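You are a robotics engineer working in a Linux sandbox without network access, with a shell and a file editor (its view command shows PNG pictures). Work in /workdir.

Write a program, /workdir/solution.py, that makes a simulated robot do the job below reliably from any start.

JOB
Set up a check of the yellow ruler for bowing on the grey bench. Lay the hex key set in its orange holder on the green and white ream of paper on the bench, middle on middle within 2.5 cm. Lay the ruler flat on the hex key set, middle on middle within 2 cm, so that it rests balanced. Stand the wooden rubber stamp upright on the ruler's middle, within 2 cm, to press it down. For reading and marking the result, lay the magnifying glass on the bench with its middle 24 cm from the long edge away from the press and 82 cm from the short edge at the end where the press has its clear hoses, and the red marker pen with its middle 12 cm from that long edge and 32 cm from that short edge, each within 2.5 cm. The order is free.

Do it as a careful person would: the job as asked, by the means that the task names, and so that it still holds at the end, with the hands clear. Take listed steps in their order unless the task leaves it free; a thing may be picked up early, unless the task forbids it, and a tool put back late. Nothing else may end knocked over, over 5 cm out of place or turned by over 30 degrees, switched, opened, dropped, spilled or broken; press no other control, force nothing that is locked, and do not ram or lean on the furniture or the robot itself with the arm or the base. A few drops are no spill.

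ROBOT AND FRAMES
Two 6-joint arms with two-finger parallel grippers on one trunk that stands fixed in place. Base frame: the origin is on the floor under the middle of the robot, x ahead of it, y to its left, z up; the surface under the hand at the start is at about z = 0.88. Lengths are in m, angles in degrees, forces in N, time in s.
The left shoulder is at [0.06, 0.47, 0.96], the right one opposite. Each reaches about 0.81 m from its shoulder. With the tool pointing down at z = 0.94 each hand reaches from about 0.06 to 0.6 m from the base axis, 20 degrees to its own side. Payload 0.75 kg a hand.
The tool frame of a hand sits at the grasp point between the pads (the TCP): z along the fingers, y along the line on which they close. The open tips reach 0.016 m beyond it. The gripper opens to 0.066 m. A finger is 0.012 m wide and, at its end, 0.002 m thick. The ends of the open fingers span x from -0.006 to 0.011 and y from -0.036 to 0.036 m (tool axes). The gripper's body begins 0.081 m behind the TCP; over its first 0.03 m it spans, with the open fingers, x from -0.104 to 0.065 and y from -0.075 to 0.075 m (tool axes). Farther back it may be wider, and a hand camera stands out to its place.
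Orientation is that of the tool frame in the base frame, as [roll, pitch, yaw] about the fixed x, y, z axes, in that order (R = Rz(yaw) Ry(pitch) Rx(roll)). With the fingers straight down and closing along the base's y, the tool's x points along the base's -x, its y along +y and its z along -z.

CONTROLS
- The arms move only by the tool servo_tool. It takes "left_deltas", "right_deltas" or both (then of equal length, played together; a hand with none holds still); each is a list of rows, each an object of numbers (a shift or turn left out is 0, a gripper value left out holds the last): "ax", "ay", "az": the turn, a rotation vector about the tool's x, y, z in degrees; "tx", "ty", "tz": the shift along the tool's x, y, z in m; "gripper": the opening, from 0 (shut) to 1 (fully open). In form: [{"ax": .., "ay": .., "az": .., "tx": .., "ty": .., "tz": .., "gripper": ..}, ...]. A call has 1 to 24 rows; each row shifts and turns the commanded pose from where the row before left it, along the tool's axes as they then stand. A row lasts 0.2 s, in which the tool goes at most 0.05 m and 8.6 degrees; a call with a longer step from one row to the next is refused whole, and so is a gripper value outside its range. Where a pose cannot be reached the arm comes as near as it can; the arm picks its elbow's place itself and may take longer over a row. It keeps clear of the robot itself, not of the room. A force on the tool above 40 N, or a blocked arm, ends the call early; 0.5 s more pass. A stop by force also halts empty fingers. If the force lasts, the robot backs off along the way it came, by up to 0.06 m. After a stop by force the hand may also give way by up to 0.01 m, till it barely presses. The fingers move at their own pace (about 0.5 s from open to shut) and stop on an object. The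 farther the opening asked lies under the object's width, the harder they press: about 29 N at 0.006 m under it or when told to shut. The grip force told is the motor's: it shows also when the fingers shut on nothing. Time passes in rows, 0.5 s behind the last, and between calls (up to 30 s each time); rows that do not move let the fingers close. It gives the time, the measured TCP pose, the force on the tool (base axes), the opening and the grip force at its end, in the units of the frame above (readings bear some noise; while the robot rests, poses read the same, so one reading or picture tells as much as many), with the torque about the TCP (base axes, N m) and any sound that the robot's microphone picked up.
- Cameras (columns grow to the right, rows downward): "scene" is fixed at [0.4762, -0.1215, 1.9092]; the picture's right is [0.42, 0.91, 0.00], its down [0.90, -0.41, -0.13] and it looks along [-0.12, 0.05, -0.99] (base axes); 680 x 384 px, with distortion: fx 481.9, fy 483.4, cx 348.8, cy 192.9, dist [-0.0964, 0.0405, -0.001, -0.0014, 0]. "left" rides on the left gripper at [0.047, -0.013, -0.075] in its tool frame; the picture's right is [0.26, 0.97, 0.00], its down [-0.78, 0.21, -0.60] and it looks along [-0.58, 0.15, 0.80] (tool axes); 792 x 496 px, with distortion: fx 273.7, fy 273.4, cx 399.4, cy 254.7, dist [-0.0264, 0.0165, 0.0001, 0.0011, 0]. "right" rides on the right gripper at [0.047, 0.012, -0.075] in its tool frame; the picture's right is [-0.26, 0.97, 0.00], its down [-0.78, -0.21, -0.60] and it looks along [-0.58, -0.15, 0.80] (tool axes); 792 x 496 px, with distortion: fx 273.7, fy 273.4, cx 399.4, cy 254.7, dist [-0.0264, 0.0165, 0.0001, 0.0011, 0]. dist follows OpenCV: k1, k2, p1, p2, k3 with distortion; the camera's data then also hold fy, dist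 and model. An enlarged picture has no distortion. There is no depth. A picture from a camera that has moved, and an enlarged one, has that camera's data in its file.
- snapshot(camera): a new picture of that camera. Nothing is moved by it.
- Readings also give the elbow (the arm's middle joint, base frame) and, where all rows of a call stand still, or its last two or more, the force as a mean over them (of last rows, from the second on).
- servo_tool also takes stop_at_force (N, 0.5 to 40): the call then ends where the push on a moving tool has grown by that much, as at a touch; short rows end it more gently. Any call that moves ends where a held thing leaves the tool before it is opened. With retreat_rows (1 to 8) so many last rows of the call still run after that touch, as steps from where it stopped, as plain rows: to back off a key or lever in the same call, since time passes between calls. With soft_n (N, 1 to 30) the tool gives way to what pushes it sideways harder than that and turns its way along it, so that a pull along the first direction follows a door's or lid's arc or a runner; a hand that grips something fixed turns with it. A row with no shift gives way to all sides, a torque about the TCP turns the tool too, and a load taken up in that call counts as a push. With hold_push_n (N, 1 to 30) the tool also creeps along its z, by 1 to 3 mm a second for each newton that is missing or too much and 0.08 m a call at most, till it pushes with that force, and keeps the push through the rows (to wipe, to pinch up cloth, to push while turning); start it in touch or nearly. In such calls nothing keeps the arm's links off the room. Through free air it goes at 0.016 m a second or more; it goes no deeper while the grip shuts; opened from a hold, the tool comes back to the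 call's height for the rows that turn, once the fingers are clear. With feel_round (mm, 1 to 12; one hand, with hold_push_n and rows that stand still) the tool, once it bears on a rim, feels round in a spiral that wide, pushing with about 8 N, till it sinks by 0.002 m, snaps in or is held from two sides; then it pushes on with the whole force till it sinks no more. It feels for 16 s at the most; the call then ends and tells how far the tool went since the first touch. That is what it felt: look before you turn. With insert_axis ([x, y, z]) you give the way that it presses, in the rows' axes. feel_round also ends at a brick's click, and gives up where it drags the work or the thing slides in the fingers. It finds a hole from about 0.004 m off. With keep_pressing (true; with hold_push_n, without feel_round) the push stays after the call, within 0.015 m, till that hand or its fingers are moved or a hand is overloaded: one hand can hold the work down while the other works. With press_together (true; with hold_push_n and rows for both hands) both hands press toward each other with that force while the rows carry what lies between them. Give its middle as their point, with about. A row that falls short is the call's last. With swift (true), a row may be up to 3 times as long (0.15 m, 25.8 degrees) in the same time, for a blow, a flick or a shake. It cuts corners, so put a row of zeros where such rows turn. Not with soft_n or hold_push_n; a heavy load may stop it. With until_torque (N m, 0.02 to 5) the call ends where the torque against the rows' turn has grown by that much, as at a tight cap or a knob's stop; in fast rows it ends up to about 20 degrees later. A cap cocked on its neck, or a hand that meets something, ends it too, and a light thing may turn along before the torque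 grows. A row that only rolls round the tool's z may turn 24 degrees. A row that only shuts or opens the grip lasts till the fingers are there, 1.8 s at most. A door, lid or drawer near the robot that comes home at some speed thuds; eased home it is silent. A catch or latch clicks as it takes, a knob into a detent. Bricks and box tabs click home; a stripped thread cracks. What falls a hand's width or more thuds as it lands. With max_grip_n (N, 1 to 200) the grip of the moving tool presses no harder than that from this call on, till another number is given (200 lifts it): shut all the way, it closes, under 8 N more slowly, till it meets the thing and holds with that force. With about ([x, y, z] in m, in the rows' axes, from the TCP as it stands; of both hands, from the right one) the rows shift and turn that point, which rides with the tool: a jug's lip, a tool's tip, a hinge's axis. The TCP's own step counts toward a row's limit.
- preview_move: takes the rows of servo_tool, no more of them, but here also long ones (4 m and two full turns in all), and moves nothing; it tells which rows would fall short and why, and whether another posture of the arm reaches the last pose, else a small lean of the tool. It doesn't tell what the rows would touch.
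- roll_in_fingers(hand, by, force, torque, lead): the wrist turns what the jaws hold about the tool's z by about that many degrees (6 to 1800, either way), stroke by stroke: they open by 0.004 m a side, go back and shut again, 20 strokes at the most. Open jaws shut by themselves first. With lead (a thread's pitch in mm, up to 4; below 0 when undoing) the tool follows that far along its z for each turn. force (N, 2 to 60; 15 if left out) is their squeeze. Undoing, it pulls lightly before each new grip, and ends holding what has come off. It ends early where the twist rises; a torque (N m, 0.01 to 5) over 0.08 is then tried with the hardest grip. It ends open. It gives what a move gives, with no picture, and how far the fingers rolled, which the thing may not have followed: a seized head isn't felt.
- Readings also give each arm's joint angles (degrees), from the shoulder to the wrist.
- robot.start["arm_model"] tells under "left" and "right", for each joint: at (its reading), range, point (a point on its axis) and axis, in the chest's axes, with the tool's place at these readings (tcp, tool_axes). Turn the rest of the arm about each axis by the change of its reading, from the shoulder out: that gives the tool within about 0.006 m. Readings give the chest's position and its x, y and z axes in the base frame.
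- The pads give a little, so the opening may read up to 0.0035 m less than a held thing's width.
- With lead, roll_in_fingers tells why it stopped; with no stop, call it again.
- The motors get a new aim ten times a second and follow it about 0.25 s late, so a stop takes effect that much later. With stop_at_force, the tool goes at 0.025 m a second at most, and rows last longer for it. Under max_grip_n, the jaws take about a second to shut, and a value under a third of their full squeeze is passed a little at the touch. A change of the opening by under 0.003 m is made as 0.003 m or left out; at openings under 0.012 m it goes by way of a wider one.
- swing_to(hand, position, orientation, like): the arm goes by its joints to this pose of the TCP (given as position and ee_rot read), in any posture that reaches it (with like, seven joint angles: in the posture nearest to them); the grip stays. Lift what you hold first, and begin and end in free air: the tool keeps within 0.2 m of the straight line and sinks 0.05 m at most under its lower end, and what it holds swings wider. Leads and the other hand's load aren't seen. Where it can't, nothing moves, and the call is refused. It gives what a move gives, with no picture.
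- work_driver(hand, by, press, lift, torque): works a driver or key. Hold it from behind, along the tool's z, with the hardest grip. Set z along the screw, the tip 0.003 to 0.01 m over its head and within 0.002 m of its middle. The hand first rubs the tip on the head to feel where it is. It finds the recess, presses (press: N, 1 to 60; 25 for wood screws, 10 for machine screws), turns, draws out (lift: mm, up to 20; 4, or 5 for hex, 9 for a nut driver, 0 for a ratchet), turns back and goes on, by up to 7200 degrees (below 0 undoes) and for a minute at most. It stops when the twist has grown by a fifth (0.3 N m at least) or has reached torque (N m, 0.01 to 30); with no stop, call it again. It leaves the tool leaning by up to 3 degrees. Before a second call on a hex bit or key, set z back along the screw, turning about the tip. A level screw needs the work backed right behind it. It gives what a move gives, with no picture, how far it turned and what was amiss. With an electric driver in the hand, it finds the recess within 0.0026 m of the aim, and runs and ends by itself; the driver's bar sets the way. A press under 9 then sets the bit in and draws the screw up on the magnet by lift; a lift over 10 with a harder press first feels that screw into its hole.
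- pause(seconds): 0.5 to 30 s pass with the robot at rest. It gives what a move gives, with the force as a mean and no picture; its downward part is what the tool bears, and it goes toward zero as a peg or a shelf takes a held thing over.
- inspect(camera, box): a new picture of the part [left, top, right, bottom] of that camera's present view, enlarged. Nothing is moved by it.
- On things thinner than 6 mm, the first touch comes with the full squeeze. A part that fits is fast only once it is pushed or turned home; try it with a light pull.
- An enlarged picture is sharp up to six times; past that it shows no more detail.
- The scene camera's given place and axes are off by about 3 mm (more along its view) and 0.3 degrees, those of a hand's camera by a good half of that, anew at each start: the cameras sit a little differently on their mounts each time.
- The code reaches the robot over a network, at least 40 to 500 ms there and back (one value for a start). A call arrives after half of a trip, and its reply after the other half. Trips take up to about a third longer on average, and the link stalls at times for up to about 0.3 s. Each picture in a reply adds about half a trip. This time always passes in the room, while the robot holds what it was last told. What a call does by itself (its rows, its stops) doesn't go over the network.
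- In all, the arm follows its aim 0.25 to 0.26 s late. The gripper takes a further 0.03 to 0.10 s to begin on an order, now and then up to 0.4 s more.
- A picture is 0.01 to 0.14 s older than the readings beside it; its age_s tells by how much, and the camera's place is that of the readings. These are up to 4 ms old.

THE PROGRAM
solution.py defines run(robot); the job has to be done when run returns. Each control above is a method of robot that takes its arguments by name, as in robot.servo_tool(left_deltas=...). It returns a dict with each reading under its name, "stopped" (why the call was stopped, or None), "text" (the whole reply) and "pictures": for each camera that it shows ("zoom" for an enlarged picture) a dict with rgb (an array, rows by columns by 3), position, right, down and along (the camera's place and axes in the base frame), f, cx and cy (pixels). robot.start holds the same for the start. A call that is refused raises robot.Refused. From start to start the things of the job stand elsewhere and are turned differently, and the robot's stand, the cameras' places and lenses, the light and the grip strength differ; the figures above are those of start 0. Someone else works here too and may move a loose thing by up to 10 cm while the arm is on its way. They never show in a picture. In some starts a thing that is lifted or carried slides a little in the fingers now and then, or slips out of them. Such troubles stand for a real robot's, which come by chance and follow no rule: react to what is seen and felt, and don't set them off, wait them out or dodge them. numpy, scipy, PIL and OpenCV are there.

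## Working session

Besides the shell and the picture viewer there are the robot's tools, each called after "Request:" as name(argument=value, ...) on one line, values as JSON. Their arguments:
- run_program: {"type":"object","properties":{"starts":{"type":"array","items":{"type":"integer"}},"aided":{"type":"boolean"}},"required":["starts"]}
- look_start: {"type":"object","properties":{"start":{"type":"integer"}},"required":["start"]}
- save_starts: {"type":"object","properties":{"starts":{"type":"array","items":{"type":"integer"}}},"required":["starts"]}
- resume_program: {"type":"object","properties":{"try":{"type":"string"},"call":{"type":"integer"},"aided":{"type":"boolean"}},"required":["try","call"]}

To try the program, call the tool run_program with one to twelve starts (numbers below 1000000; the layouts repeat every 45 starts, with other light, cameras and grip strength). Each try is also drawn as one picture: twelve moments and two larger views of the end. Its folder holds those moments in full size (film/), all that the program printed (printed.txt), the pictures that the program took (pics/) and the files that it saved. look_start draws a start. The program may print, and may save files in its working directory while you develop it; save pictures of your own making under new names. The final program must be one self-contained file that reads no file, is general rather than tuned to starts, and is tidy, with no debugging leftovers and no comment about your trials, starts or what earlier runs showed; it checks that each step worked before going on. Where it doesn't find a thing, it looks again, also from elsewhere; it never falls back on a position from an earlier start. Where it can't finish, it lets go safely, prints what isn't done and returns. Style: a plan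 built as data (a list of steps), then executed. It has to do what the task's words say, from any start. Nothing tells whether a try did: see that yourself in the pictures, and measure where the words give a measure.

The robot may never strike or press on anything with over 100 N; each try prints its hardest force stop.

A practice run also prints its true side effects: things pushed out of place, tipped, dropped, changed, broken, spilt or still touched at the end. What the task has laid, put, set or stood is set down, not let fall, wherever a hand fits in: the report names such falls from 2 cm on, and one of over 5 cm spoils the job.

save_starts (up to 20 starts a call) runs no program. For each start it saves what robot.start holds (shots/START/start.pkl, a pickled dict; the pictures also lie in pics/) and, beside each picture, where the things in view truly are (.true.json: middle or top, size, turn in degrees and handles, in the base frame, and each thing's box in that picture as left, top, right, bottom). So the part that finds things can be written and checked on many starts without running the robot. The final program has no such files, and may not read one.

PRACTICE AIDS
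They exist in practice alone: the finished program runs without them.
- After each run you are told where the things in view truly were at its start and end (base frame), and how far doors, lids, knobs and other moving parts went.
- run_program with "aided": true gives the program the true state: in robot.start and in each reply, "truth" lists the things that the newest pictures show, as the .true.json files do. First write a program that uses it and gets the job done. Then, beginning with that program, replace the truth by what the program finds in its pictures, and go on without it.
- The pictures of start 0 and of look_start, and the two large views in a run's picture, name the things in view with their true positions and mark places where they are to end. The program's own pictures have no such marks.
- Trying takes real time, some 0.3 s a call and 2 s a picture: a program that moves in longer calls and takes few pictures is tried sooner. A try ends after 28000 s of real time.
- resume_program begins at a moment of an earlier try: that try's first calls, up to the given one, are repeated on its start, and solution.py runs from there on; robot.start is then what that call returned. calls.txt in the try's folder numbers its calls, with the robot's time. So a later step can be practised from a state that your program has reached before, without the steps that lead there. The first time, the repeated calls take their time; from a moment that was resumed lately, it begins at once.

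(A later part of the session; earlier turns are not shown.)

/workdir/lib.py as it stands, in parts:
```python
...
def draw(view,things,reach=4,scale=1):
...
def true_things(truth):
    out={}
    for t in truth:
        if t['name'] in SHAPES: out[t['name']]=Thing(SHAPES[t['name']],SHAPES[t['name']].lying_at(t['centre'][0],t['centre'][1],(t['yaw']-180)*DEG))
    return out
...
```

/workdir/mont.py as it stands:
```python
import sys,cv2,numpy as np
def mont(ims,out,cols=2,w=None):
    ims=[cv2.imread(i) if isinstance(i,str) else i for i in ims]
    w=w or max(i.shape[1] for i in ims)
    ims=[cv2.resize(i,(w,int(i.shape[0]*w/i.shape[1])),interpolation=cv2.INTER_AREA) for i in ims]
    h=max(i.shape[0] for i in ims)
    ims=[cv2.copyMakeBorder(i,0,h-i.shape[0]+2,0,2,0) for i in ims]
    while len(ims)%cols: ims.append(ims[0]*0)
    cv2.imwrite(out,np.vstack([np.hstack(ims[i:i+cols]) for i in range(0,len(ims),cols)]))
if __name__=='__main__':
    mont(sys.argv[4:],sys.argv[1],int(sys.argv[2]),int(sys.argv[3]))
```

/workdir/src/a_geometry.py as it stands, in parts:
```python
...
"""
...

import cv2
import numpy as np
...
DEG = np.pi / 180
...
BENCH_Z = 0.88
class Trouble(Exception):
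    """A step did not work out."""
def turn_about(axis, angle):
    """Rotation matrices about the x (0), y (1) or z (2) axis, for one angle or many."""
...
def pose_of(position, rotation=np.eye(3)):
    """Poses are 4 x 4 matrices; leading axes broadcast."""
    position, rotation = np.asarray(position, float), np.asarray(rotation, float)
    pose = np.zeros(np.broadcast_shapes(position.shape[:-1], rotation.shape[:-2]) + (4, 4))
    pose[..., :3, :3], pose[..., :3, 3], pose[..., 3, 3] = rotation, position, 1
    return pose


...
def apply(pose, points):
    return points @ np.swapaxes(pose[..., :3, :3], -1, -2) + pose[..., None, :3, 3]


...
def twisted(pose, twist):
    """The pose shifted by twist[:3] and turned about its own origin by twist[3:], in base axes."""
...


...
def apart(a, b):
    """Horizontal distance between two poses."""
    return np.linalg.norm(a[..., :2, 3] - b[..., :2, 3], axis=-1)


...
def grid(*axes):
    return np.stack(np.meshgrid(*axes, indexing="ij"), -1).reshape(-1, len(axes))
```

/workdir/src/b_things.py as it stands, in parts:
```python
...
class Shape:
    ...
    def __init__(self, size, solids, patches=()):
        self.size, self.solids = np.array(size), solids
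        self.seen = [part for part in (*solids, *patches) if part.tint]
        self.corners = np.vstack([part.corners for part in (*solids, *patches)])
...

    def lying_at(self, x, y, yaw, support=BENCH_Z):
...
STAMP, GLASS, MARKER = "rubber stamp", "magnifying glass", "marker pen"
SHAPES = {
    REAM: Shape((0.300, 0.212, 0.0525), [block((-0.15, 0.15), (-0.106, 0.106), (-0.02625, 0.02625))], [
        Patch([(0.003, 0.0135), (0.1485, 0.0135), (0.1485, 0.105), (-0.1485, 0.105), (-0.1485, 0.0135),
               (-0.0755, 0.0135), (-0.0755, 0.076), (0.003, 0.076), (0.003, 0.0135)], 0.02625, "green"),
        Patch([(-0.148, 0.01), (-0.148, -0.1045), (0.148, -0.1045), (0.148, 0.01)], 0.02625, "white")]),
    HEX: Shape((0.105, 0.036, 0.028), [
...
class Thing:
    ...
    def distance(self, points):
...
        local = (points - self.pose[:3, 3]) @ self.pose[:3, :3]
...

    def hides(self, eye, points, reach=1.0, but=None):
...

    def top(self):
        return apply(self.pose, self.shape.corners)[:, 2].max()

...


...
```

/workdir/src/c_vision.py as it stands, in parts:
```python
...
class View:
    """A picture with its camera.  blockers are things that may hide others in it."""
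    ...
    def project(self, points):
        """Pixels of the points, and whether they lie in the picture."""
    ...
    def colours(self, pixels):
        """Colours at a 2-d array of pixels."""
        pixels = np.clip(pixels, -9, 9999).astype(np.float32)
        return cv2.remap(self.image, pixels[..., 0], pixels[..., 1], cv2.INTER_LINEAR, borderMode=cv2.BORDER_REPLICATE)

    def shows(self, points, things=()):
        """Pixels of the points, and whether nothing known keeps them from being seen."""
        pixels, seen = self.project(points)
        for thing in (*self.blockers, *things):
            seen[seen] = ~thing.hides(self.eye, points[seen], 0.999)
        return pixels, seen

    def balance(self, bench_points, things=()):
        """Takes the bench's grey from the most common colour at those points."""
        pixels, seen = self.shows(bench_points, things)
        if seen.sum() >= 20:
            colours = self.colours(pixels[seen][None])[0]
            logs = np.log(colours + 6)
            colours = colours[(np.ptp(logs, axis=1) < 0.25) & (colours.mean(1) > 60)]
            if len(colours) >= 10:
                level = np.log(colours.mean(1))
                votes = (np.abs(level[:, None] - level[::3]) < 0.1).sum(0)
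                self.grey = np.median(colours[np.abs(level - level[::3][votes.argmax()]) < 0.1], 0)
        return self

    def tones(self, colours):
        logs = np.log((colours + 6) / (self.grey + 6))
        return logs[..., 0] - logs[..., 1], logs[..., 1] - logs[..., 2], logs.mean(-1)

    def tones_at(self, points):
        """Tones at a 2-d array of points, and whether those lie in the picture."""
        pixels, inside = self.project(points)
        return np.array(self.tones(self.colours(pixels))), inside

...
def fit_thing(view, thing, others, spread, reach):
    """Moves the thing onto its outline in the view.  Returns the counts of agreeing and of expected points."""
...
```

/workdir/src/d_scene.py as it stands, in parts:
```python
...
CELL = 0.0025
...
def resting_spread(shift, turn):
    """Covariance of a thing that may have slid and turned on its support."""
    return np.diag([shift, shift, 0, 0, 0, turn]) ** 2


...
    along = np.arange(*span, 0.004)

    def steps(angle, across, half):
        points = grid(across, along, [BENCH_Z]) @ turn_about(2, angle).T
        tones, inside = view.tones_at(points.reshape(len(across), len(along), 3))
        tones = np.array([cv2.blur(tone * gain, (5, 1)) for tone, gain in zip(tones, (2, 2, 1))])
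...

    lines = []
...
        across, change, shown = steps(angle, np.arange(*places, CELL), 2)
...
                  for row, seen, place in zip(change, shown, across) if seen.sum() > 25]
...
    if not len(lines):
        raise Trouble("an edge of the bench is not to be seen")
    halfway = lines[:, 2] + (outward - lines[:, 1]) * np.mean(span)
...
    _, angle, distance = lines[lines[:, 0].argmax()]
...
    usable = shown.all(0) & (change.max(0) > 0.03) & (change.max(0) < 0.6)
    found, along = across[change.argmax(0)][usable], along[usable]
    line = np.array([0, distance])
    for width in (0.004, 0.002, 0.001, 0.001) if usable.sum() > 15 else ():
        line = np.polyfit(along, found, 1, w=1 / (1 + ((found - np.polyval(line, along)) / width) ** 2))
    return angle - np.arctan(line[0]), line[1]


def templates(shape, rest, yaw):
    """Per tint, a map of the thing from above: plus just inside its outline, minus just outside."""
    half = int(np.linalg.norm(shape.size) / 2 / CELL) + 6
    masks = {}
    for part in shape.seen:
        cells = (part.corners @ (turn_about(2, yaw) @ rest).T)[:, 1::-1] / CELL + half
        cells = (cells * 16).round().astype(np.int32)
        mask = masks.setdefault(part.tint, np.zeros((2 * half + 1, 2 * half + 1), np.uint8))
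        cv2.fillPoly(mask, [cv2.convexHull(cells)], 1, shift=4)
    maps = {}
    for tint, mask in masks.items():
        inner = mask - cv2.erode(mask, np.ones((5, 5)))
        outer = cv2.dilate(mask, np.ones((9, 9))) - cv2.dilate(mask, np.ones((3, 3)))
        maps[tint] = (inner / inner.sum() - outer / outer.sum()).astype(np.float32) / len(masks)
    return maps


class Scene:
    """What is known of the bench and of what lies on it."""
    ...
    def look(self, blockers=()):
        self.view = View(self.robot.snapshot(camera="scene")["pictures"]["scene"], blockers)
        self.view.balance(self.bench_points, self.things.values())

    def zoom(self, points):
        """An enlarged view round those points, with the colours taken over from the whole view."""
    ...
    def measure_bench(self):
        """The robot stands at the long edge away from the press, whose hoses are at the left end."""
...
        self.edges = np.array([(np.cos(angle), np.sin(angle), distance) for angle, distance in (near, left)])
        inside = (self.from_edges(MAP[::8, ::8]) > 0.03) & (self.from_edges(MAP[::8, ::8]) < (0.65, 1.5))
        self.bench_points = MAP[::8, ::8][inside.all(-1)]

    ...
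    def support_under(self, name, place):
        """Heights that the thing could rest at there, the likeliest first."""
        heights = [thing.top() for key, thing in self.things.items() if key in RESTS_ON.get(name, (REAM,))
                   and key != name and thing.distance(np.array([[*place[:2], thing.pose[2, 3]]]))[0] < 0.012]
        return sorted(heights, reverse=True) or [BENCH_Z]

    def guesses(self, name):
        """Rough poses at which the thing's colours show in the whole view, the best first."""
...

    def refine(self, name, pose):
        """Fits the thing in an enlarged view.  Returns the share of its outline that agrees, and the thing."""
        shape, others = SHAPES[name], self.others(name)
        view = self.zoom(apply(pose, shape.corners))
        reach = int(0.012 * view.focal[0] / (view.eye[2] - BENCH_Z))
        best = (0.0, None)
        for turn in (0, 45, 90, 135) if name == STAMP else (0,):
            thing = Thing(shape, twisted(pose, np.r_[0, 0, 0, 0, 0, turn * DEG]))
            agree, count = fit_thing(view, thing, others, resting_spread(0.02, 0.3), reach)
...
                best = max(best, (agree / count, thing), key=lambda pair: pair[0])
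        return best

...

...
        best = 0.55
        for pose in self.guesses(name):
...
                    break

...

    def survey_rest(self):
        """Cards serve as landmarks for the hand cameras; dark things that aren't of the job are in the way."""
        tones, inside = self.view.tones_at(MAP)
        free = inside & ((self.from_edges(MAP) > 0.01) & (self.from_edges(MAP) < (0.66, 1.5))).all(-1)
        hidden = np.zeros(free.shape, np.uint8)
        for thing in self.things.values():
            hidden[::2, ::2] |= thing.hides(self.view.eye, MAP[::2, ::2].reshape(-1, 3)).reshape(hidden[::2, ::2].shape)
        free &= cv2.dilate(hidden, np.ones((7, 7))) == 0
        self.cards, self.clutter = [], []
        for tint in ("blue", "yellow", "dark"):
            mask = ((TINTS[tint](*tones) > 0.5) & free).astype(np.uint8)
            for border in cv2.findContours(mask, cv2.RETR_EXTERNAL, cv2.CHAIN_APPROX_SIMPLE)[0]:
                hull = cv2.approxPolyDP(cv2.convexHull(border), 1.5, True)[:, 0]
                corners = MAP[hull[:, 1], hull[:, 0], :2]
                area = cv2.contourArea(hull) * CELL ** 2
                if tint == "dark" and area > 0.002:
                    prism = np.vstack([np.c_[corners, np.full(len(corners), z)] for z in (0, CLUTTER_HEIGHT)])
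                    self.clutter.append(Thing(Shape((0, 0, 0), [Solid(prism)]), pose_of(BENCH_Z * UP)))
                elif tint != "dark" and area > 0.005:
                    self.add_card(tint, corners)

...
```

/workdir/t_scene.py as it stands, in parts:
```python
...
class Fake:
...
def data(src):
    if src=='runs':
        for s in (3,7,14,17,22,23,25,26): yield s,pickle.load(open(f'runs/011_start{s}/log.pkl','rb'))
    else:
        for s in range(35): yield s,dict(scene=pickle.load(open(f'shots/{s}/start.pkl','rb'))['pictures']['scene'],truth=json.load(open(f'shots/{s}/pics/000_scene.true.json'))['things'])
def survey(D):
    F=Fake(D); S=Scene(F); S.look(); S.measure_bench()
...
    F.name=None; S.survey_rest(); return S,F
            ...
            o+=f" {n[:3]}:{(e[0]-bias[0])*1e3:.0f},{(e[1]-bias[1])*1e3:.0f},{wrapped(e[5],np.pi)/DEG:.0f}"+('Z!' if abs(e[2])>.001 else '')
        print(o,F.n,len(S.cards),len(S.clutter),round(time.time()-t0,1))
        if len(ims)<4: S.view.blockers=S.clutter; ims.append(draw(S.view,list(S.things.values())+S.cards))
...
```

```bash
cd /workdir && python3 - <<'E'
import re
p='src/a_geometry.py'; s=open(p).read()
s=s.replace("import copy\n\nimport cv2","from collections import namedtuple\n\nimport cv2")
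s=s.replace('''    return pose_of(pose[:3, 3] + twist[:3], Rotation.from_rotvec(twist[3:]).as_matrix() @ pose[:3, :3])
''','''    turn = Rotation.from_rotvec(twist[..., 3:].reshape(-1, 3)).as_matrix().reshape(twist.shape[:-1] + (3, 3))
    return pose_of(pose[..., :3, 3] + twist[..., :3], turn @ pose[..., :3, :3])
''')
open(p,'w').write(s)

p='src/b_things.py'; s=open(p).read()
s=s.replace('''        self.corners = np.vstack([part.corners for part in (*solids, *patches)])
''','''        self.corners = np.vstack([part.corners for part in (*solids, *patches)])
        self.bounds = self.corners.min(0), self.corners.max(0)
        points = np.vstack([self.corners] + [
            np.linspace(start, end, int(np.linalg.norm(end - start) / 0.008) + 2)
            for solid in solids for start, end in solid.edges[:, :2]])
        points = points[np.argsort(-np.linalg.norm(points / (np.ptp(points, axis=0) + 1e-6), axis=1))]
        self.skin = points[np.unique(points // 0.012, axis=0, return_index=True)[1]]
''')
s=s.replace('''        local = (points - self.pose[:3, 3]) @ self.pose[:3, :3]
        return np.min([solid.distance(local) for solid in self.shape.solids], 0)
''','''        """How far the points lie outside it; only roughly where that is far."""
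        local = (points - self.pose[:3, 3]) @ self.pose[:3, :3]
        distance = np.maximum(self.shape.bounds[0] - local, local - self.shape.bounds[1]).max(-1)
        near = distance < 0.04
        distance[near] = np.maximum(distance[near], np.min([solid.distance(local[near])
                                                            for solid in self.shape.solids], 0))
        return distance
''')
s=s.replace('''    def top(self):
        return apply(self.pose, self.shape.corners)[:, 2].max()
''','''    def top(self):
        return apply(self.pose, self.shape.corners)[:, 2].max()

    def bottom(self):
        return apply(self.pose, self.shape.corners)[:, 2].min()
''')
open(p,'w').write(s)

p='src/d_scene.py'; s=open(p).read()
a=s.index('def find_edge'); b=s.index('def templates')
s=s[:a]+'''def find_edge(view, outward, places, span, pick):
    """A line across the places at which the bench's grey gives way to another grey along most of the span;
    pick (min or max) chooses among several.  Returns the angle of its outward normal and its distance."""
    along = np.arange(*span, 0.004)

    def steps(angle, across, half):
        points = grid(across, along, [BENCH_Z]) @ turn_about(2, angle).T
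        tones, inside = view.tones_at(points.reshape(len(across), len(along), 3))
        tones = np.array([cv2.blur(tone * gain, (5, 1)) for tone, gain in zip(tones, (2, 2, 1))])
        inner, outer = tones[:, :-2 * half], tones[:, 2 * half:]
        grey = (np.abs(inner[:2]).max(0) < 0.14) & (np.abs(inner[2]) < 0.4) & (np.abs(outer[:2]).max(0) < 0.4)
        return across[half:-half], np.linalg.norm(outer - inner, axis=0) * grey, inside[:-2 * half] & inside[2 * half:]

    lines = []
    for angle in outward + DEG * np.arange(-6, 6.1, 0.5):
        across, change, shown = steps(angle, np.arange(*places, CELL), 2)
        lines += [(np.percentile(row[seen], 40), np.minimum(row[seen], 0.15).sum(), angle, place)
                  for row, seen, place in zip(change, shown, across) if seen.sum() > 25]
    lines = np.array([line[1:] for line in lines if line[0] > 0.045])
    if not len(lines):
        raise Trouble("an edge of the bench is not to be seen")
    halfway = lines[:, 2] + (outward - lines[:, 1]) * np.mean(span)
    lines = lines[np.abs(halfway - pick(halfway)) < 0.025]
    _, angle, distance = lines[lines[:, 0].argmax()]
    across, change, shown = steps(angle, distance + np.arange(-0.009, 0.009, 0.0005), 4)
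    usable = shown.all(0) & (change.max(0) > 0.03) & (change.max(0) < 0.6)
    found, along = across[change.argmax(0)][usable], along[usable]
    line = np.array([0, distance])
    for width in (0.004, 0.002, 0.001, 0.001) if usable.sum() > 15 else ():
        line = np.polyfit(along, found, 1, w=1 / (1 + ((found - np.polyval(line, along)) / width) ** 2))
    return angle - np.arctan(line[0]), line[1]


'''+s[b:]
a=s.index('        left = find_edge(self.view, np.pi / 2, (0.25'); b=s.index('        self.edges = np.array([(np.cos')
s=s[:a]+'''        near = find_edge(self.view, np.pi, (-0.45, -0.1), (-0.4, 0.9), min)
        left = find_edge(self.view, near[0] - np.pi / 2, (0.25, 0.9), (near[1] - 0.6, near[1] - 0.02), max)
        if abs(near[0] - left[0] - np.pi / 2) > 2.5 * DEG:
            raise Trouble("the bench's edges as seen are not square")
'''+s[b:]
a=s.index('    def refine'); b=s.index('    def survey_rest')
s=s[:a]+'''    def refine(self, name, pose):
        """Fits the thing in an enlarged view.  Returns the share of its outline that agrees, and the thing."""
        shape, others = SHAPES[name], self.others(name)
        view = self.zoom(apply(pose, shape.corners))
        reach = int(0.012 * view.focal[0] / (view.eye[2] - BENCH_Z))
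        best = (0.0, None)
        for turn in (0, 45, 90, 135) if name == STAMP else (0,):
            thing = Thing(shape, twisted(pose, np.r_[0, 0, 0, 0, 0, turn * DEG]))
            agree, count = fit_thing(view, thing, others, resting_spread(0.02, 0.3), reach)
            rests = np.isclose(self.support_under(name, thing.pose[:3, 3]), thing.bottom(), atol=0.005).any()
            if count >= 20 and rests and apart(thing.pose, pose) < 0.03:
                best = max(best, (agree / count, thing), key=lambda pair: pair[0])
        return best

    def confirm(self, name):
        """Looks for the thing where it was last, and forgets it if it isn't there."""
        share, self.things[name] = self.refine(name, self.things[name].pose)
        if share < 0.65:
            del self.things[name]

    def search(self, name):
        """Looks for the thing all over the view."""
        best = 0.55
        for pose in self.guesses(name):
            share, thing = self.refine(name, pose)
            if share > best and all(other.distance(apply(thing.pose, thing.shape.skin)).min() > -0.005
                                    for key, other in self.things.items() if key != name):
                best, self.things[name] = share, thing
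                if best > 0.85:
                    break

    def missing(self):
        return [name for name in SHAPES if name not in self.things]

'''+s[b:]
open(p,'w').write(s)
p='t_scene.py'; s=open(p).read()
s=s.replace("S.find(n)","S.search(n)")
open(p,'w').write(s)
E
python3 t_scene.py runs; python3 t_scene.py shots | cut -c1-150
```

```text
 3 bias[ 3. -6.] goals[ 0. -0.][ 2. -0.] rea:0,0,-0 hex:0,1,1 rul:-0,-0,-0 rub:-1,-1,7 mag:0,-1,-1 mar:0,-0,-0 13 8 2 3.9
 7 bias[-0.  1.] goals[1. 3.][0. 3.] rea:0,0,0 hex:-1,2,1 rul:-0,0,0 rub:1,-1,-0 mag:2,-0,-0 mar:-1,1,0 12 8 1 3.8
14 bias[-2.  0.] goals[ 2. -1.][ 1. -1.] rea:0,0,-0 hex:-1,-1,-0 rul:1,-1,0 rub:-0,0,-7 mag:2,0,-0 mar:-2,-2,-0 10 8 2 3.8
17 bias[-3. -4.] goals[-2. -1.][-2. -1.] rea:0,0,-0 hex:1,1,0 rul:-0,-0,-0 rub:MISSING mag:1,-0,-1 mar:1,-0,-0 13 7 2 3.8
22 bias[-1.  3.] goals[1. 1.][-1.  0.] rea:0,0,-0 hex:-0,-1,0 rul:0,-1,0 rub:1,-2,-0 mag:2,-2,-0 mar:-1,-2,-0 10 7 2 3.7
23 bias[ 6. -7.] goals[ 3. -4.][ 3. -4.] rea:0,0,0 hex:-0,-1,-0 rul:-0,2,0 rub:1,1,0 mag:5,4,-0 mar:1,-4,-0 12 8 2 4.0
25 bias[1. 9.] goals[0. 3.][-0.  3.] rea:0,0,0 hex:0,2,-1 rul:-1,2,-0 rub:-0,2,1 mag:2,4,-0 mar:0,2,-1 9 4 1 3.8
26 bias[-0.  3.] goals[-1.  1.][-1.  1.] rea:0,0,-1 hex:1,0,-0 rul:-0,0,-0 rub:-1,-2,-0 mag:-0,-0,-0 mar:2,-1,-1 12 8 1 3.9
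 0 bias[  1. -10.] goals[-2. -2.][ 1. -2.] rea:0,0,-0 hex:0,1,-0 rul:-1,2,-0 rub:-1,1,-0 mag:-1,2,-1 mar:0,-1,-0 7 4 4 3.9
 1 bias[ 5. -7.] goals[-1.  1.][0. 1.] rea:0,0,0 hex:-2,1,-0 rul:-1,-0,-0 rub:-1,-2,-1 mag:-0,-1,-0 mar:-1,1,-0 12 8 4 4.2
 2 bias[-3.  6.] goals[-1.  1.][-0.  2.] rea:0,0,0 hex:0,2,-0 rul:-1,1,-0 rub:-1,0,-1 mag:0,2,-1 mar:0,1,-0 9 4 2 4.0
 3 bias[ 4. -7.] goals[-0.  1.][2. 1.] rea:0,0,-0 hex:MISSING rul:-0,0,-0 rub:-0,-2,1 mag:1,-0,-1 mar:1,-0,-0 11 8 3 3.9
4 an edge of the bench is not to be seen
 5 bias[-1. -2.] goals[ -2. 493.][ -3. 491.] rea:0,0,0 hex:-2,2,-1 rul:-1,2,-0 rub:-0,1,2 mag:1,2,-0 mar:-0,1,-0 9 4 3 4.1
 6 bias[ 1. -0.] goals[-1.  1.][-3.  0.] rea:0,0,0 hex:-1,2,-1 rul:-1,1,0 rub:-0,0,-0 mag:1,1,-0 mar:-1,0,-0 9 4 5 4.0
 7 bias[1. 0.] goals[-1.  3.][-1.  3.] rea:0,0,1 hex:-1,2,-0 rul:-1,-0,0 rub:-0,-1,2 mag:2,-1,0 mar:-1,1,-0 12 8 2 4.0
 8 bias[-3.  3.] goals[ 1. -0.][ 2. -0.] rea:0,0,0 hex:1,2,0 rul:1,1,0 rub:-0,1,-4 mag:2,3,-1 mar:1,-0,-0 12 8 4 4.1
 9 bias[-6. -1.] goals[-1. -1.][ 0. -0.] rea:0,0,-0 hex:-1,1,-0 rul:-1,2,0 rub:-1,0,-1 mag:0,3,-1 mar:0,-0,-0 10 8 2 4.1
10 bias[-3. -5.] goals[2. 4.][1. 3.] rea:0,0,1 hex:-1,3,0 rul:1,1,0 rub:2,-2,2 mag:4,-1,-0 mar:-1,2,0 10 7 4 4.2
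11 bias[ 5. -2.] goals[ 3. -2.][ 2. -3.] rea:0,0,0 hex:-3,1,-1 rul:0,3,0 rub:1,2,2 mag:4,5,0 mar:0,-1,0 9 4 3 4.1
12 bias[-2. -2.] goals[ 2. -2.][ 1. -2.] rea:0,0,0 hex:-1,-0,-0 rul:0,1,0 rub:1,-1,1 mag:3,2,-0 mar:1,-1,-0 11 8 4 4.2
13 bias[ 1. 12.] goals[-1.  4.][-4.  4.] rea:0,0,-0 hex:-4,3,-0 rul:-1,1,-0 rub:-1,1,-2 mag:2,0,-0 mar:-2,3,-0 10 7 1 4.1
14 bias[-1. -0.] goals[ 1. -0.][-0. -0.] rea:0,0,0 hex:-0,-2,-0 rul:0,-1,0 rub:1,-1,-8 mag:179,-122,-83 mar:-2,-2,-0 11 8 3 3.9
15 bias[ 0. -0.] goals[ 2. -1.][ 1. -2.] rea:0,0,0 hex:-3,2,-1 rul:0,2,0 rub:0,1,5 mag:3,3,-0 mar:-1,-1,-0 7 4 3 3.9
16 bias[0. 3.] goals[1. 1.][2. 1.] rea:0,0,-0 hex:-2,2,-0 rul:-0,1,-0 rub:-1,-1,0 mag:MISSING mar:-0,1,-0 9 3 4 3.8
17 bias[-2. -5.] goals[-2.  0.][-3.  1.] rea:0,0,-0 hex:-1,-0,-1 rul:-1,-1,-0 rub:-0,-5,0 mag:1,-0,-1 mar:1,-0,-0 15 7 4 4.2
18 bias[-6. -4.] goals[ 1. -4.][-0. -4.] rea:0,0,-0 hex:-2,-1,-1 rul:0,-0,0 rub:-1,5,33 mag:3,0,-0 mar:-0,-3,0 10 7 5 4.1
19 bias[2. 1.] goals[-2.  1.][-2.  1.] rea:0,0,0 hex:-1,0,-0 rul:-0,-1,0 rub:-0,-3,4 mag:2,-2,-0 mar:0,1,-0 10 8 3 4.1
20 bias[-7.  0.] goals[2. 4.][-0.  4.] rea:0,0,0 hex:-0,1,0 rul:3,-1,0 rub:3,-3,5 mag:5,-2,-0 mar:MISSING 12 8 6 4.1
21 bias[-1. -4.] goals[-1. -1.][-2. -1.] rea:0,0,0 hex:-1,-1,-0 rul:-1,1,-0 rub:-0,0,5 mag:1,3,-1 mar:0,-2,-0 11 7 4 4.1
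22 bias[-1.  4.] goals[ 1. -0.][-0. -1.] rea:0,0,-0 hex:-1,1,-0 rul:-0,-1,0 rub:1,-1,-1 mag:162,46,-88 mar:-1,-0,-0 9 8 4 3.9
23 bias[ 6. -8.] goals[ 4. -3.][ 4. -3.] rea:0,0,0 hex:-1,1,-1 rul:1,2,0 rub:1,1,0 mag:4,4,-1 mar:0,-3,0 8 8 2 3.9
24 bias[-5. -2.] goals[-1.  0.][2. 1.] rea:0,0,-0 hex:-1,3,-1 rul:-1,1,-0 rub:-0,-0,1 mag:0,0,-1 mar:1,1,-0 7 4 1 4.0
25 bias[-0.  8.] goals[1. 3.][0. 4.] rea:0,0,0 hex:-1,3,-0 rul:-0,2,-0 rub:-1,2,2 mag:3,4,-1 mar:-0,3,-1 13 4 2 4.2
26 bias[-1.  4.] goals[-1. -0.][-1.  0.] rea:0,0,-0 hex:-1,2,-0 rul:-2,-0,-0 rub:-2,-1,0 mag:-1,-0,-0 mar:0,-0,-0 12 8 3 4.0
27 bias[-5. -0.] goals[0. 0.][-2. -1.] rea:0,0,-0 hex:-3,0,-0 rul:-0,-2,0 rub:1,-4,4 mag:3,-3,-0 mar:-4,-1,0 10 8 4 4.0
28 bias[-5. -6.] goals[-1.  2.][1. 2.] rea:0,0,-0 hex:1,2,-1 rul:-0,1,-0 rub:0,-1,1 mag:-0,-0,-1 mar:1,1,-1 7 4 3 3.6
29 bias[3. 5.] goals[ 2. -4.][ 3. -3.] rea:0,0,-0 hex:-0,-2,-0 rul:-1,1,-0 rub:0,-0,5 mag:1,4,-1 mar:1,-4,-0 12 8 4 3.9
30 an edge of the bench is not to be seen
31 bias[-3. -5.] goals[-1.  1.][-0.  2.] rea:0,0,-0 hex:0,2,-0 rul:0,-0,-0 rub:-1,-2,5 mag:0,-1,-1 mar:1,1,-0 9 4 3 3.7
32 bias[ 1. -3.] goals[-0. -2.][ 2. -2.] rea:0,0,-0 hex:1,-1,-0 rul:-1,-1,-0 rub:-1,-2,4 mag:0,-1,-1 mar:1,-2,-0 10 8 3 3.6
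33 bias[-4. -5.] goals[ 3. -0.][ 0. -1.] rea:0,0,0 hex:-2,2,-1 rul:1,1,0 rub:2,2,-1 mag:4,0,0 mar:-1,0,0 8 8 2 3.5
34 bias[-1. -2.] goals[ 1. -3.][ 0. -3.] rea:0,0,-0 hex:-1,-0,-0 rul:0,-1,0 rub:1,-3,1 mag:3,-0,-0 mar:-1,-2,-0 10 7 3 3.6
```

```bash
cd /workdir && cat > t3.py <<'E'
from t_scene import *
ims=[]
for s,D in data('shots'):
    if s not in (4,5,30,20): continue
    v=View(D['scene']); 
    px,ins=v.project(MAP); im=(v.colours(px)*ins[...,None])[::-1,::-1,::-1].astype('u1').copy()
    ims.append(im)
    S=Scene(Fake(D)); S.look(); print(s,S.view.grey)
    b=[t for t in D['truth'] if t['name']=='layout bench'][0]['top']; nx,ly=b[0]-.35,b[1]+.8
    for y in (-.6,-.4,.3): print('near',y,S.view.tones_at(np.array([[[nx+.012,y,.88],[nx-.012,y,.88]]]))[0][:,0].T.round(2).tolist())
    for x in (.03,.1,.2): print('left',x,S.view.tones_at(np.array([[[nx+x,ly-.012,.88],[nx+x,ly+.012,.88]]]))[0][:,0].T.round(2).tolist())
mont(ims,'pics/a.png',2)
E
python3 t3.py 2>&1 | sed -E 's/([0-9]\.[0-9]{2})[0-9]+/\1/g'
```

```text
4 [218.38 232.06 219.09]
near -0.6 [[0.09, -0.00, -1.59], [0.15, 0.0, -1.82]]
near -0.4 [[0.09, -0.02, -0.28], [0.10, -0.02, -0.34]]
near 0.3 [[0.07, -0.01, -0.18], [0.10, -0.03, -0.20]]
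left 0.03 [[0.07, -0.01, -0.09], [0.10, -0.03, 0.05]]
left 0.1 [[0.07, -0.01, -0.07], [0.10, -0.03, 0.07]]
left 0.2 [[0.07, -0.01, -0.03], [0.05, -0.05, 0.11]]
5 [155.84 164.60 170.23]
near -0.6 [[-0.0, 0.0, -0.18], [0.03, -0.00, -0.15]]
near -0.4 [[-0.00, 0.0, -0.10], [-0.01, -0.05, -1.91]]
near 0.3 [[0.0, -0.00, -0.02], [-0.02, -0.00, -1.16]]
left 0.03 [[0.0, -0.0, 0.05], [0.01, -0.02, 0.28]]
left 0.1 [[0.0, -0.00, 0.05], [0.01, -0.01, 0.27]]
left 0.2 [[-0.00, 0.0, 0.07], [0.01, -0.00, 0.28]]
20 [254.15 254.21 241.72]
near -0.6 [[0.05, 0.0, -0.33], [0.07, -0.00, -0.23]]
near -0.4 [[0.05, 0.00, -0.31], [0.11, 0.00, -2.04]]
near 0.3 [[0.05, 0.00, -0.43], [0.17, 0.05, -1.87]]
left 0.03 [[0.05, 0.00, -0.20], [0.05, -0.01, -0.02]]
left 0.1 [[0.07, 0.0, -0.20], [0.03, -0.01, -0.01]]
left 0.2 [[0.05, 0.01, -0.18], [0.02, -0.01, -0.00]]
30 [223.94 247.67 234.63]
near -0.6 [[0.09, 0.03, -0.40], [0.11, 0.02, -0.34]]
near -0.4 [[0.14, 0.07, -1.54], [0.10, 0.03, -1.38]]
near 0.3 [[0.09, 0.03, -0.09], [0.11, 0.01, -0.20]]
left 0.03 [[0.10, 0.03, -0.20], [0.11, 0.00, 0.02]]
left 0.1 [[0.10, 0.05, -0.14], [0.10, 0.00, 0.05]]
left 0.2 [[0.10, 0.03, -0.09], [0.10, -0.0, 0.05]]
```

View /workdir/pics/a.png

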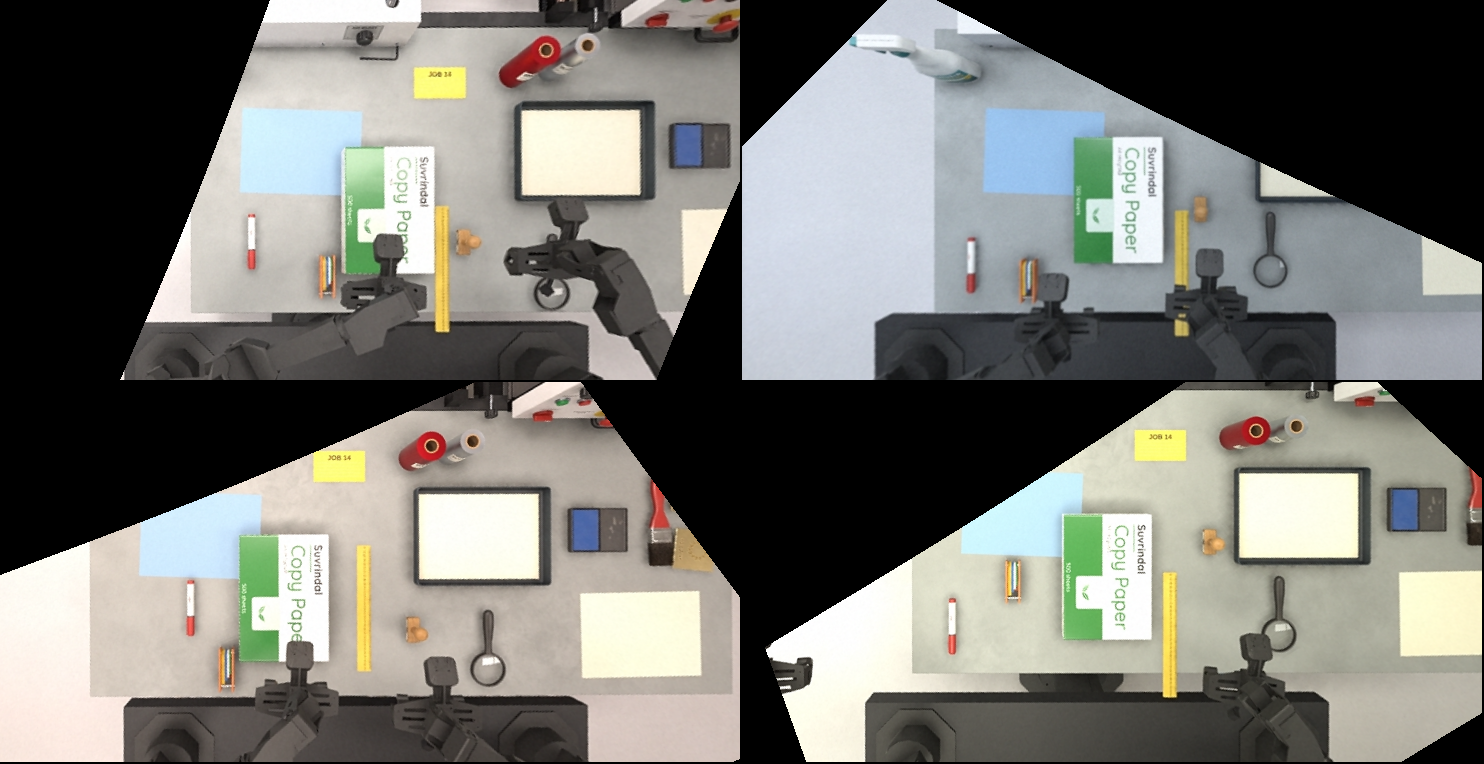

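```bash
cd /workdir && python3 - <<'E'
p='src/c_vision.py'; s=open(p).read()
a=s.index('    def balance'); b=s.index('    def tones(self')
s=s[:a]+'''    def balance(self, bench_points, things=()):
        """Takes the bench's grey from the colourless ones among those points."""
        pixels, seen = self.shows(bench_points, things)
        if seen.sum() >= 20:
            colours = self.colours(pixels[seen][None])[0]
            colours = colours[(np.ptp(np.log(colours + 6), axis=1) < 0.25) & (colours.mean(1) > 60)]
            if len(colours) >= 10:
                level = np.log(colours.mean(1))
                self.grey = np.median(colours[np.abs(level - np.sort(level)[int(0.4 * len(level))]) < 0.12], 0)
        return self

'''+s[b:]
open(p,'w').write(s)
p='src/d_scene.py'; s=open(p).read()
s=s.replace('''def find_edge(view, outward, places, span, pick):
    """A line across the places at which the bench's grey gives way to another grey along most of the span;
    pick (min or max) chooses among several.  Returns the angle of its outward normal and its distance."""''','''def find_edge(view, outward, places, span, lighter):
    """The first line, going outward over the places, at which the bench's grey gives way to another grey
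    (with lighter: to a lighter one) along most of the span.  Returns its outward normal's angle and its distance."""''')
s=s.replace('''(np.abs(outer[:2]).max(0) < 0.4)
''','''(np.abs(outer[:2]).max(0) < 0.4)
        if lighter:
            grey &= (outer[2] > inner[2]) & (np.abs(outer[:2]).max(0) < 0.2)
''')
s=s.replace("lines[np.abs(halfway - pick(halfway)) < 0.025]","lines[halfway < halfway.min() + 0.025]")
s=s.replace("(-0.4, 0.9), min)","(-0.4, 0.9), False)").replace("near[1] - 0.02), max)","near[1] - 0.02), True)")
open(p,'w').write(s)
p='t_scene.py'; s=open(p).read()
s=s.replace("print(o,F.n","import re\n        if len(sys.argv)>2 or 'MISS' in o or any(abs(int(v))>6 for v in re.findall(r'-?\\d+',o.split('goals')[1])): print(o,F.n")
open(p,'w').write(s)
E
python3 t_scene.py runs & python3 t_scene.py shots | cut -c1-150; wait
```

```text
 3 bias[ 3. -6.] goals[ 0. -0.][ 2. -0.] rea:0,0,-0 hex:0,1,1 rul:-0,-0,-0 rub:-1,-1,7 mag:0,-1,-1 mar:0,-0,-0 13 8 2 4.6
14 bias[-2.  0.] goals[ 2. -1.][ 1. -1.] rea:0,0,-0 hex:-1,-1,-0 rul:1,-1,0 rub:-0,0,-7 mag:2,0,-0 mar:-2,-2,-0 10 8 2 4.4
17 bias[-3. -4.] goals[-2. -1.][-2. -1.] rea:0,0,-0 hex:1,1,0 rul:-0,-0,-0 rub:MISSING mag:1,-0,-1 mar:1,-1,-0 13 7 2 4.6
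 3 bias[ 4. -7.] goals[-0.  1.][2. 1.] rea:0,0,-0 hex:MISSING rul:-0,0,-0 rub:-0,-2,1 mag:1,-0,-1 mar:1,-0,-0 11 8 3 4.3
 4 bias[-0. -1.] goals[-1.  3.][-1.  2.] rea:0,0,0 hex:-3,-1,-0 rul:-2,-1,0 rub:-1,-4,0 mag:166,7,70 mar:-2,1,-0 12 8 5 4.4
14 bias[-1. -0.] goals[ 1. -0.][-0. -0.] rea:0,0,0 hex:-0,-2,-0 rul:0,-1,0 rub:1,-1,-8 mag:179,-122,-83 mar:-2,-2,-0 11 8 3 3.6
16 bias[7. 4.] goals[-7.  1.][-6.  1.] rea:0,0,-0 hex:-9,2,-0 rul:-7,0,-0 rub:-8,-1,0 mag:MISSING mar:-7,0,-0 11 3 3 3.7
18 bias[-6. -4.] goals[ 1. -4.][-0. -4.] rea:0,0,-0 hex:-2,-1,-1 rul:0,-1,0 rub:-1,5,33 mag:3,0,-0 mar:-0,-3,0 10 7 5 4.3
22 bias[-1.  4.] goals[ 1. -0.][-0. -1.] rea:0,0,-0 hex:-1,1,-0 rul:-0,-1,0 rub:1,-1,-1 mag:162,46,-87 mar:-1,-0,0 9 8 4 4.1
```

```bash
cd /workdir && cat > t3.py <<'E'
from t_scene import *
for s,D in list(data('runs'))+[d for d in data('shots') if d[0] in (4,14,22,18,20,30)]:
    F=Fake(D); S=Scene(F); S.look(); S.measure_bench(); T=true_things(D['truth']); o=''
    for n in SHAPES:
        F.name=n; o+=' | '+n[:3]
        for p in S.guesses(n):
            sh,t=S.refine(n,p); o+=f" {sh:.2f}{'*' if t and apart(t.pose,T[n].pose)<.015 else ''}"
            if n==STAMP and s==17: o+=str(((p-T[n].pose)[:3,3]*1e3).round())
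        S.search(n)
    print(s,o)
E
python3 t3.py
```

```text
3  | rea 1.00* 0.50 0.45 | hex 0.98* 0.30 0.26 | rul 0.00 1.00* 0.00 0.78 0.00 0.76 | rub 0.67* 0.76 0.23 | mag 0.78* 0.50 0.48 | mar 0.99* 0.27 0.37
7  | rea 1.00* 0.46 0.53 | hex 0.92* 0.43 0.55 | rul 1.00* 0.76 0.78 | rub 0.79* 0.88 0.20 | mag 0.83* 0.52 0.46 | mar 0.95* 0.36 0.39
14  | rea 0.93* 0.53 0.47 | hex 0.99* 0.50 0.48 | rul 1.00* 0.75 0.81 | rub 0.75 0.69* 0.18 | mag 0.91* 0.48 0.47 | mar 0.97* 0.32 0.38
17  | rea 0.92* 0.43 0.51 | hex 0.99* 0.28 0.56 | rul 0.95* 0.72 0.62 | rub 0.95[-122.  398.    0.] 0.00[ 4. -4.  3.] 0.49*[ 3. -6.  0.] 0.46[-170.  398.    0.] | mag 0.82* 0.54 0.46 | mar 0.98* 0.37 0.51
22  | rea 0.94* 0.46 0.47 | hex 1.00* 0.35 0.37 | rul 1.00* 0.77 0.86 | rub 1.00* 0.59 0.34 | mag 0.97* 0.55 0.48 | mar 0.75* 0.39 0.26
23  | rea 1.00* 0.34 0.43 | hex 0.93* 0.52 0.46 | rul 0.99* 0.75 0.75 | rub 0.73* 0.89 0.00 | mag 0.86* 0.49 0.49 | mar 0.70* 0.35 0.29
25  | rea 1.00* 0.50 0.45 | hex 0.99* 0.50 0.54 | rul 0.99* 0.75 0.75 | rub 0.93* 0.37 0.22 | mag 0.89* 0.57 0.48 | mar 0.70* 0.36 0.46
26  | rea 1.00* 0.43 0.33 | hex 0.98* 0.34 0.20 | rul 1.00* 0.76 0.78 | rub 0.82* 0.43 0.32 | mag 1.00* 0.49 0.48 | mar 0.74* 0.35 0.33
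4  | rea 0.93* 0.39 0.44 | hex 0.89* 0.47 0.45 | rul 0.00 1.00* 0.70 0.00 0.79 | rub 0.00 0.93* 0.94 0.31 | mag 0.58* 0.62 0.54 | mar 0.96* 0.38 0.24
14  | rea 1.00* 0.53 0.47 | hex 0.90* 0.50 0.48 | rul 1.00* 0.76 0.81 | rub 0.96 0.97* 0.16 | mag 0.67* 0.82 0.76 | mar 0.99* 0.32 0.38
18  | rea 1.00* 0.45 0.32 | hex 0.90* 0.55 0.46 | rul 1.00* 0.76 0.74 | rub 0.72 0.66* 0.04 | mag 1.00* 0.55 0.48 | mar 0.98* 0.25 0.35
20  | rea 0.94* 0.50 0.45 | hex 0.90* 0.54 0.53 | rul 0.99* 0.76 0.76 | rub 0.98* 0.72 0.15 | mag 0.98* 0.64 0.48 | mar 0.98* 0.28 0.29
22  | rea 0.95* 0.51 0.46 | hex 0.85* 0.37 0.34 | rul 1.00* 0.76 0.85 | rub 0.99* 0.74 0.05 | mag 0.77* 0.87 0.59 | mar 0.93* 0.39 0.26
30  | rea 1.00* 0.49 0.45 | hex 0.73* 0.49 0.45 | rul 1.00* 0.78 0.78 | rub 0.98* 1.00 0.41 | mag 0.90* 0.52 0.42 | mar 0.99* 0.26 0.28
```

```bash
cd /workdir && cat > t3.py <<'E'
from t_scene import *
ims=[]
for s,D in data('runs'):
    F=Fake(D); S=Scene(F); S.look(); S.measure_bench(); T=true_things(D['truth']); o=''
    for n in SHAPES: F.name=n; S.search(n)
    for n,ss in ((STAMP,(3,7,14,17,23,26)),(MARKER,(22,23,25)),(GLASS,(3,7,17))):
        if s in ss:
            F.name=n; t=S.things.get(n) or T[n]; v=S.zoom(apply(t.pose,t.shape.corners)); im=draw(v,[t]+[o for o in S.others(n) if o.shape.seen]); im2=v.image[:,:,::-1].astype('u1')
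            c=v.project(t.pose[None,:3,3])[0][0].astype(int); h=int(v.focal[0]/1.1*(.06 if n==STAMP else .1)); 
            sl=np.s_[max(0,c[1]-h):c[1]+h,max(0,c[0]-h):c[0]+h]; ims.append(cv2.resize(im[sl],(330,330),interpolation=cv2.INTER_CUBIC))
mont(ims,'pics/a.png',4)
E
python3 t3.py
```

```text
(no output)
```

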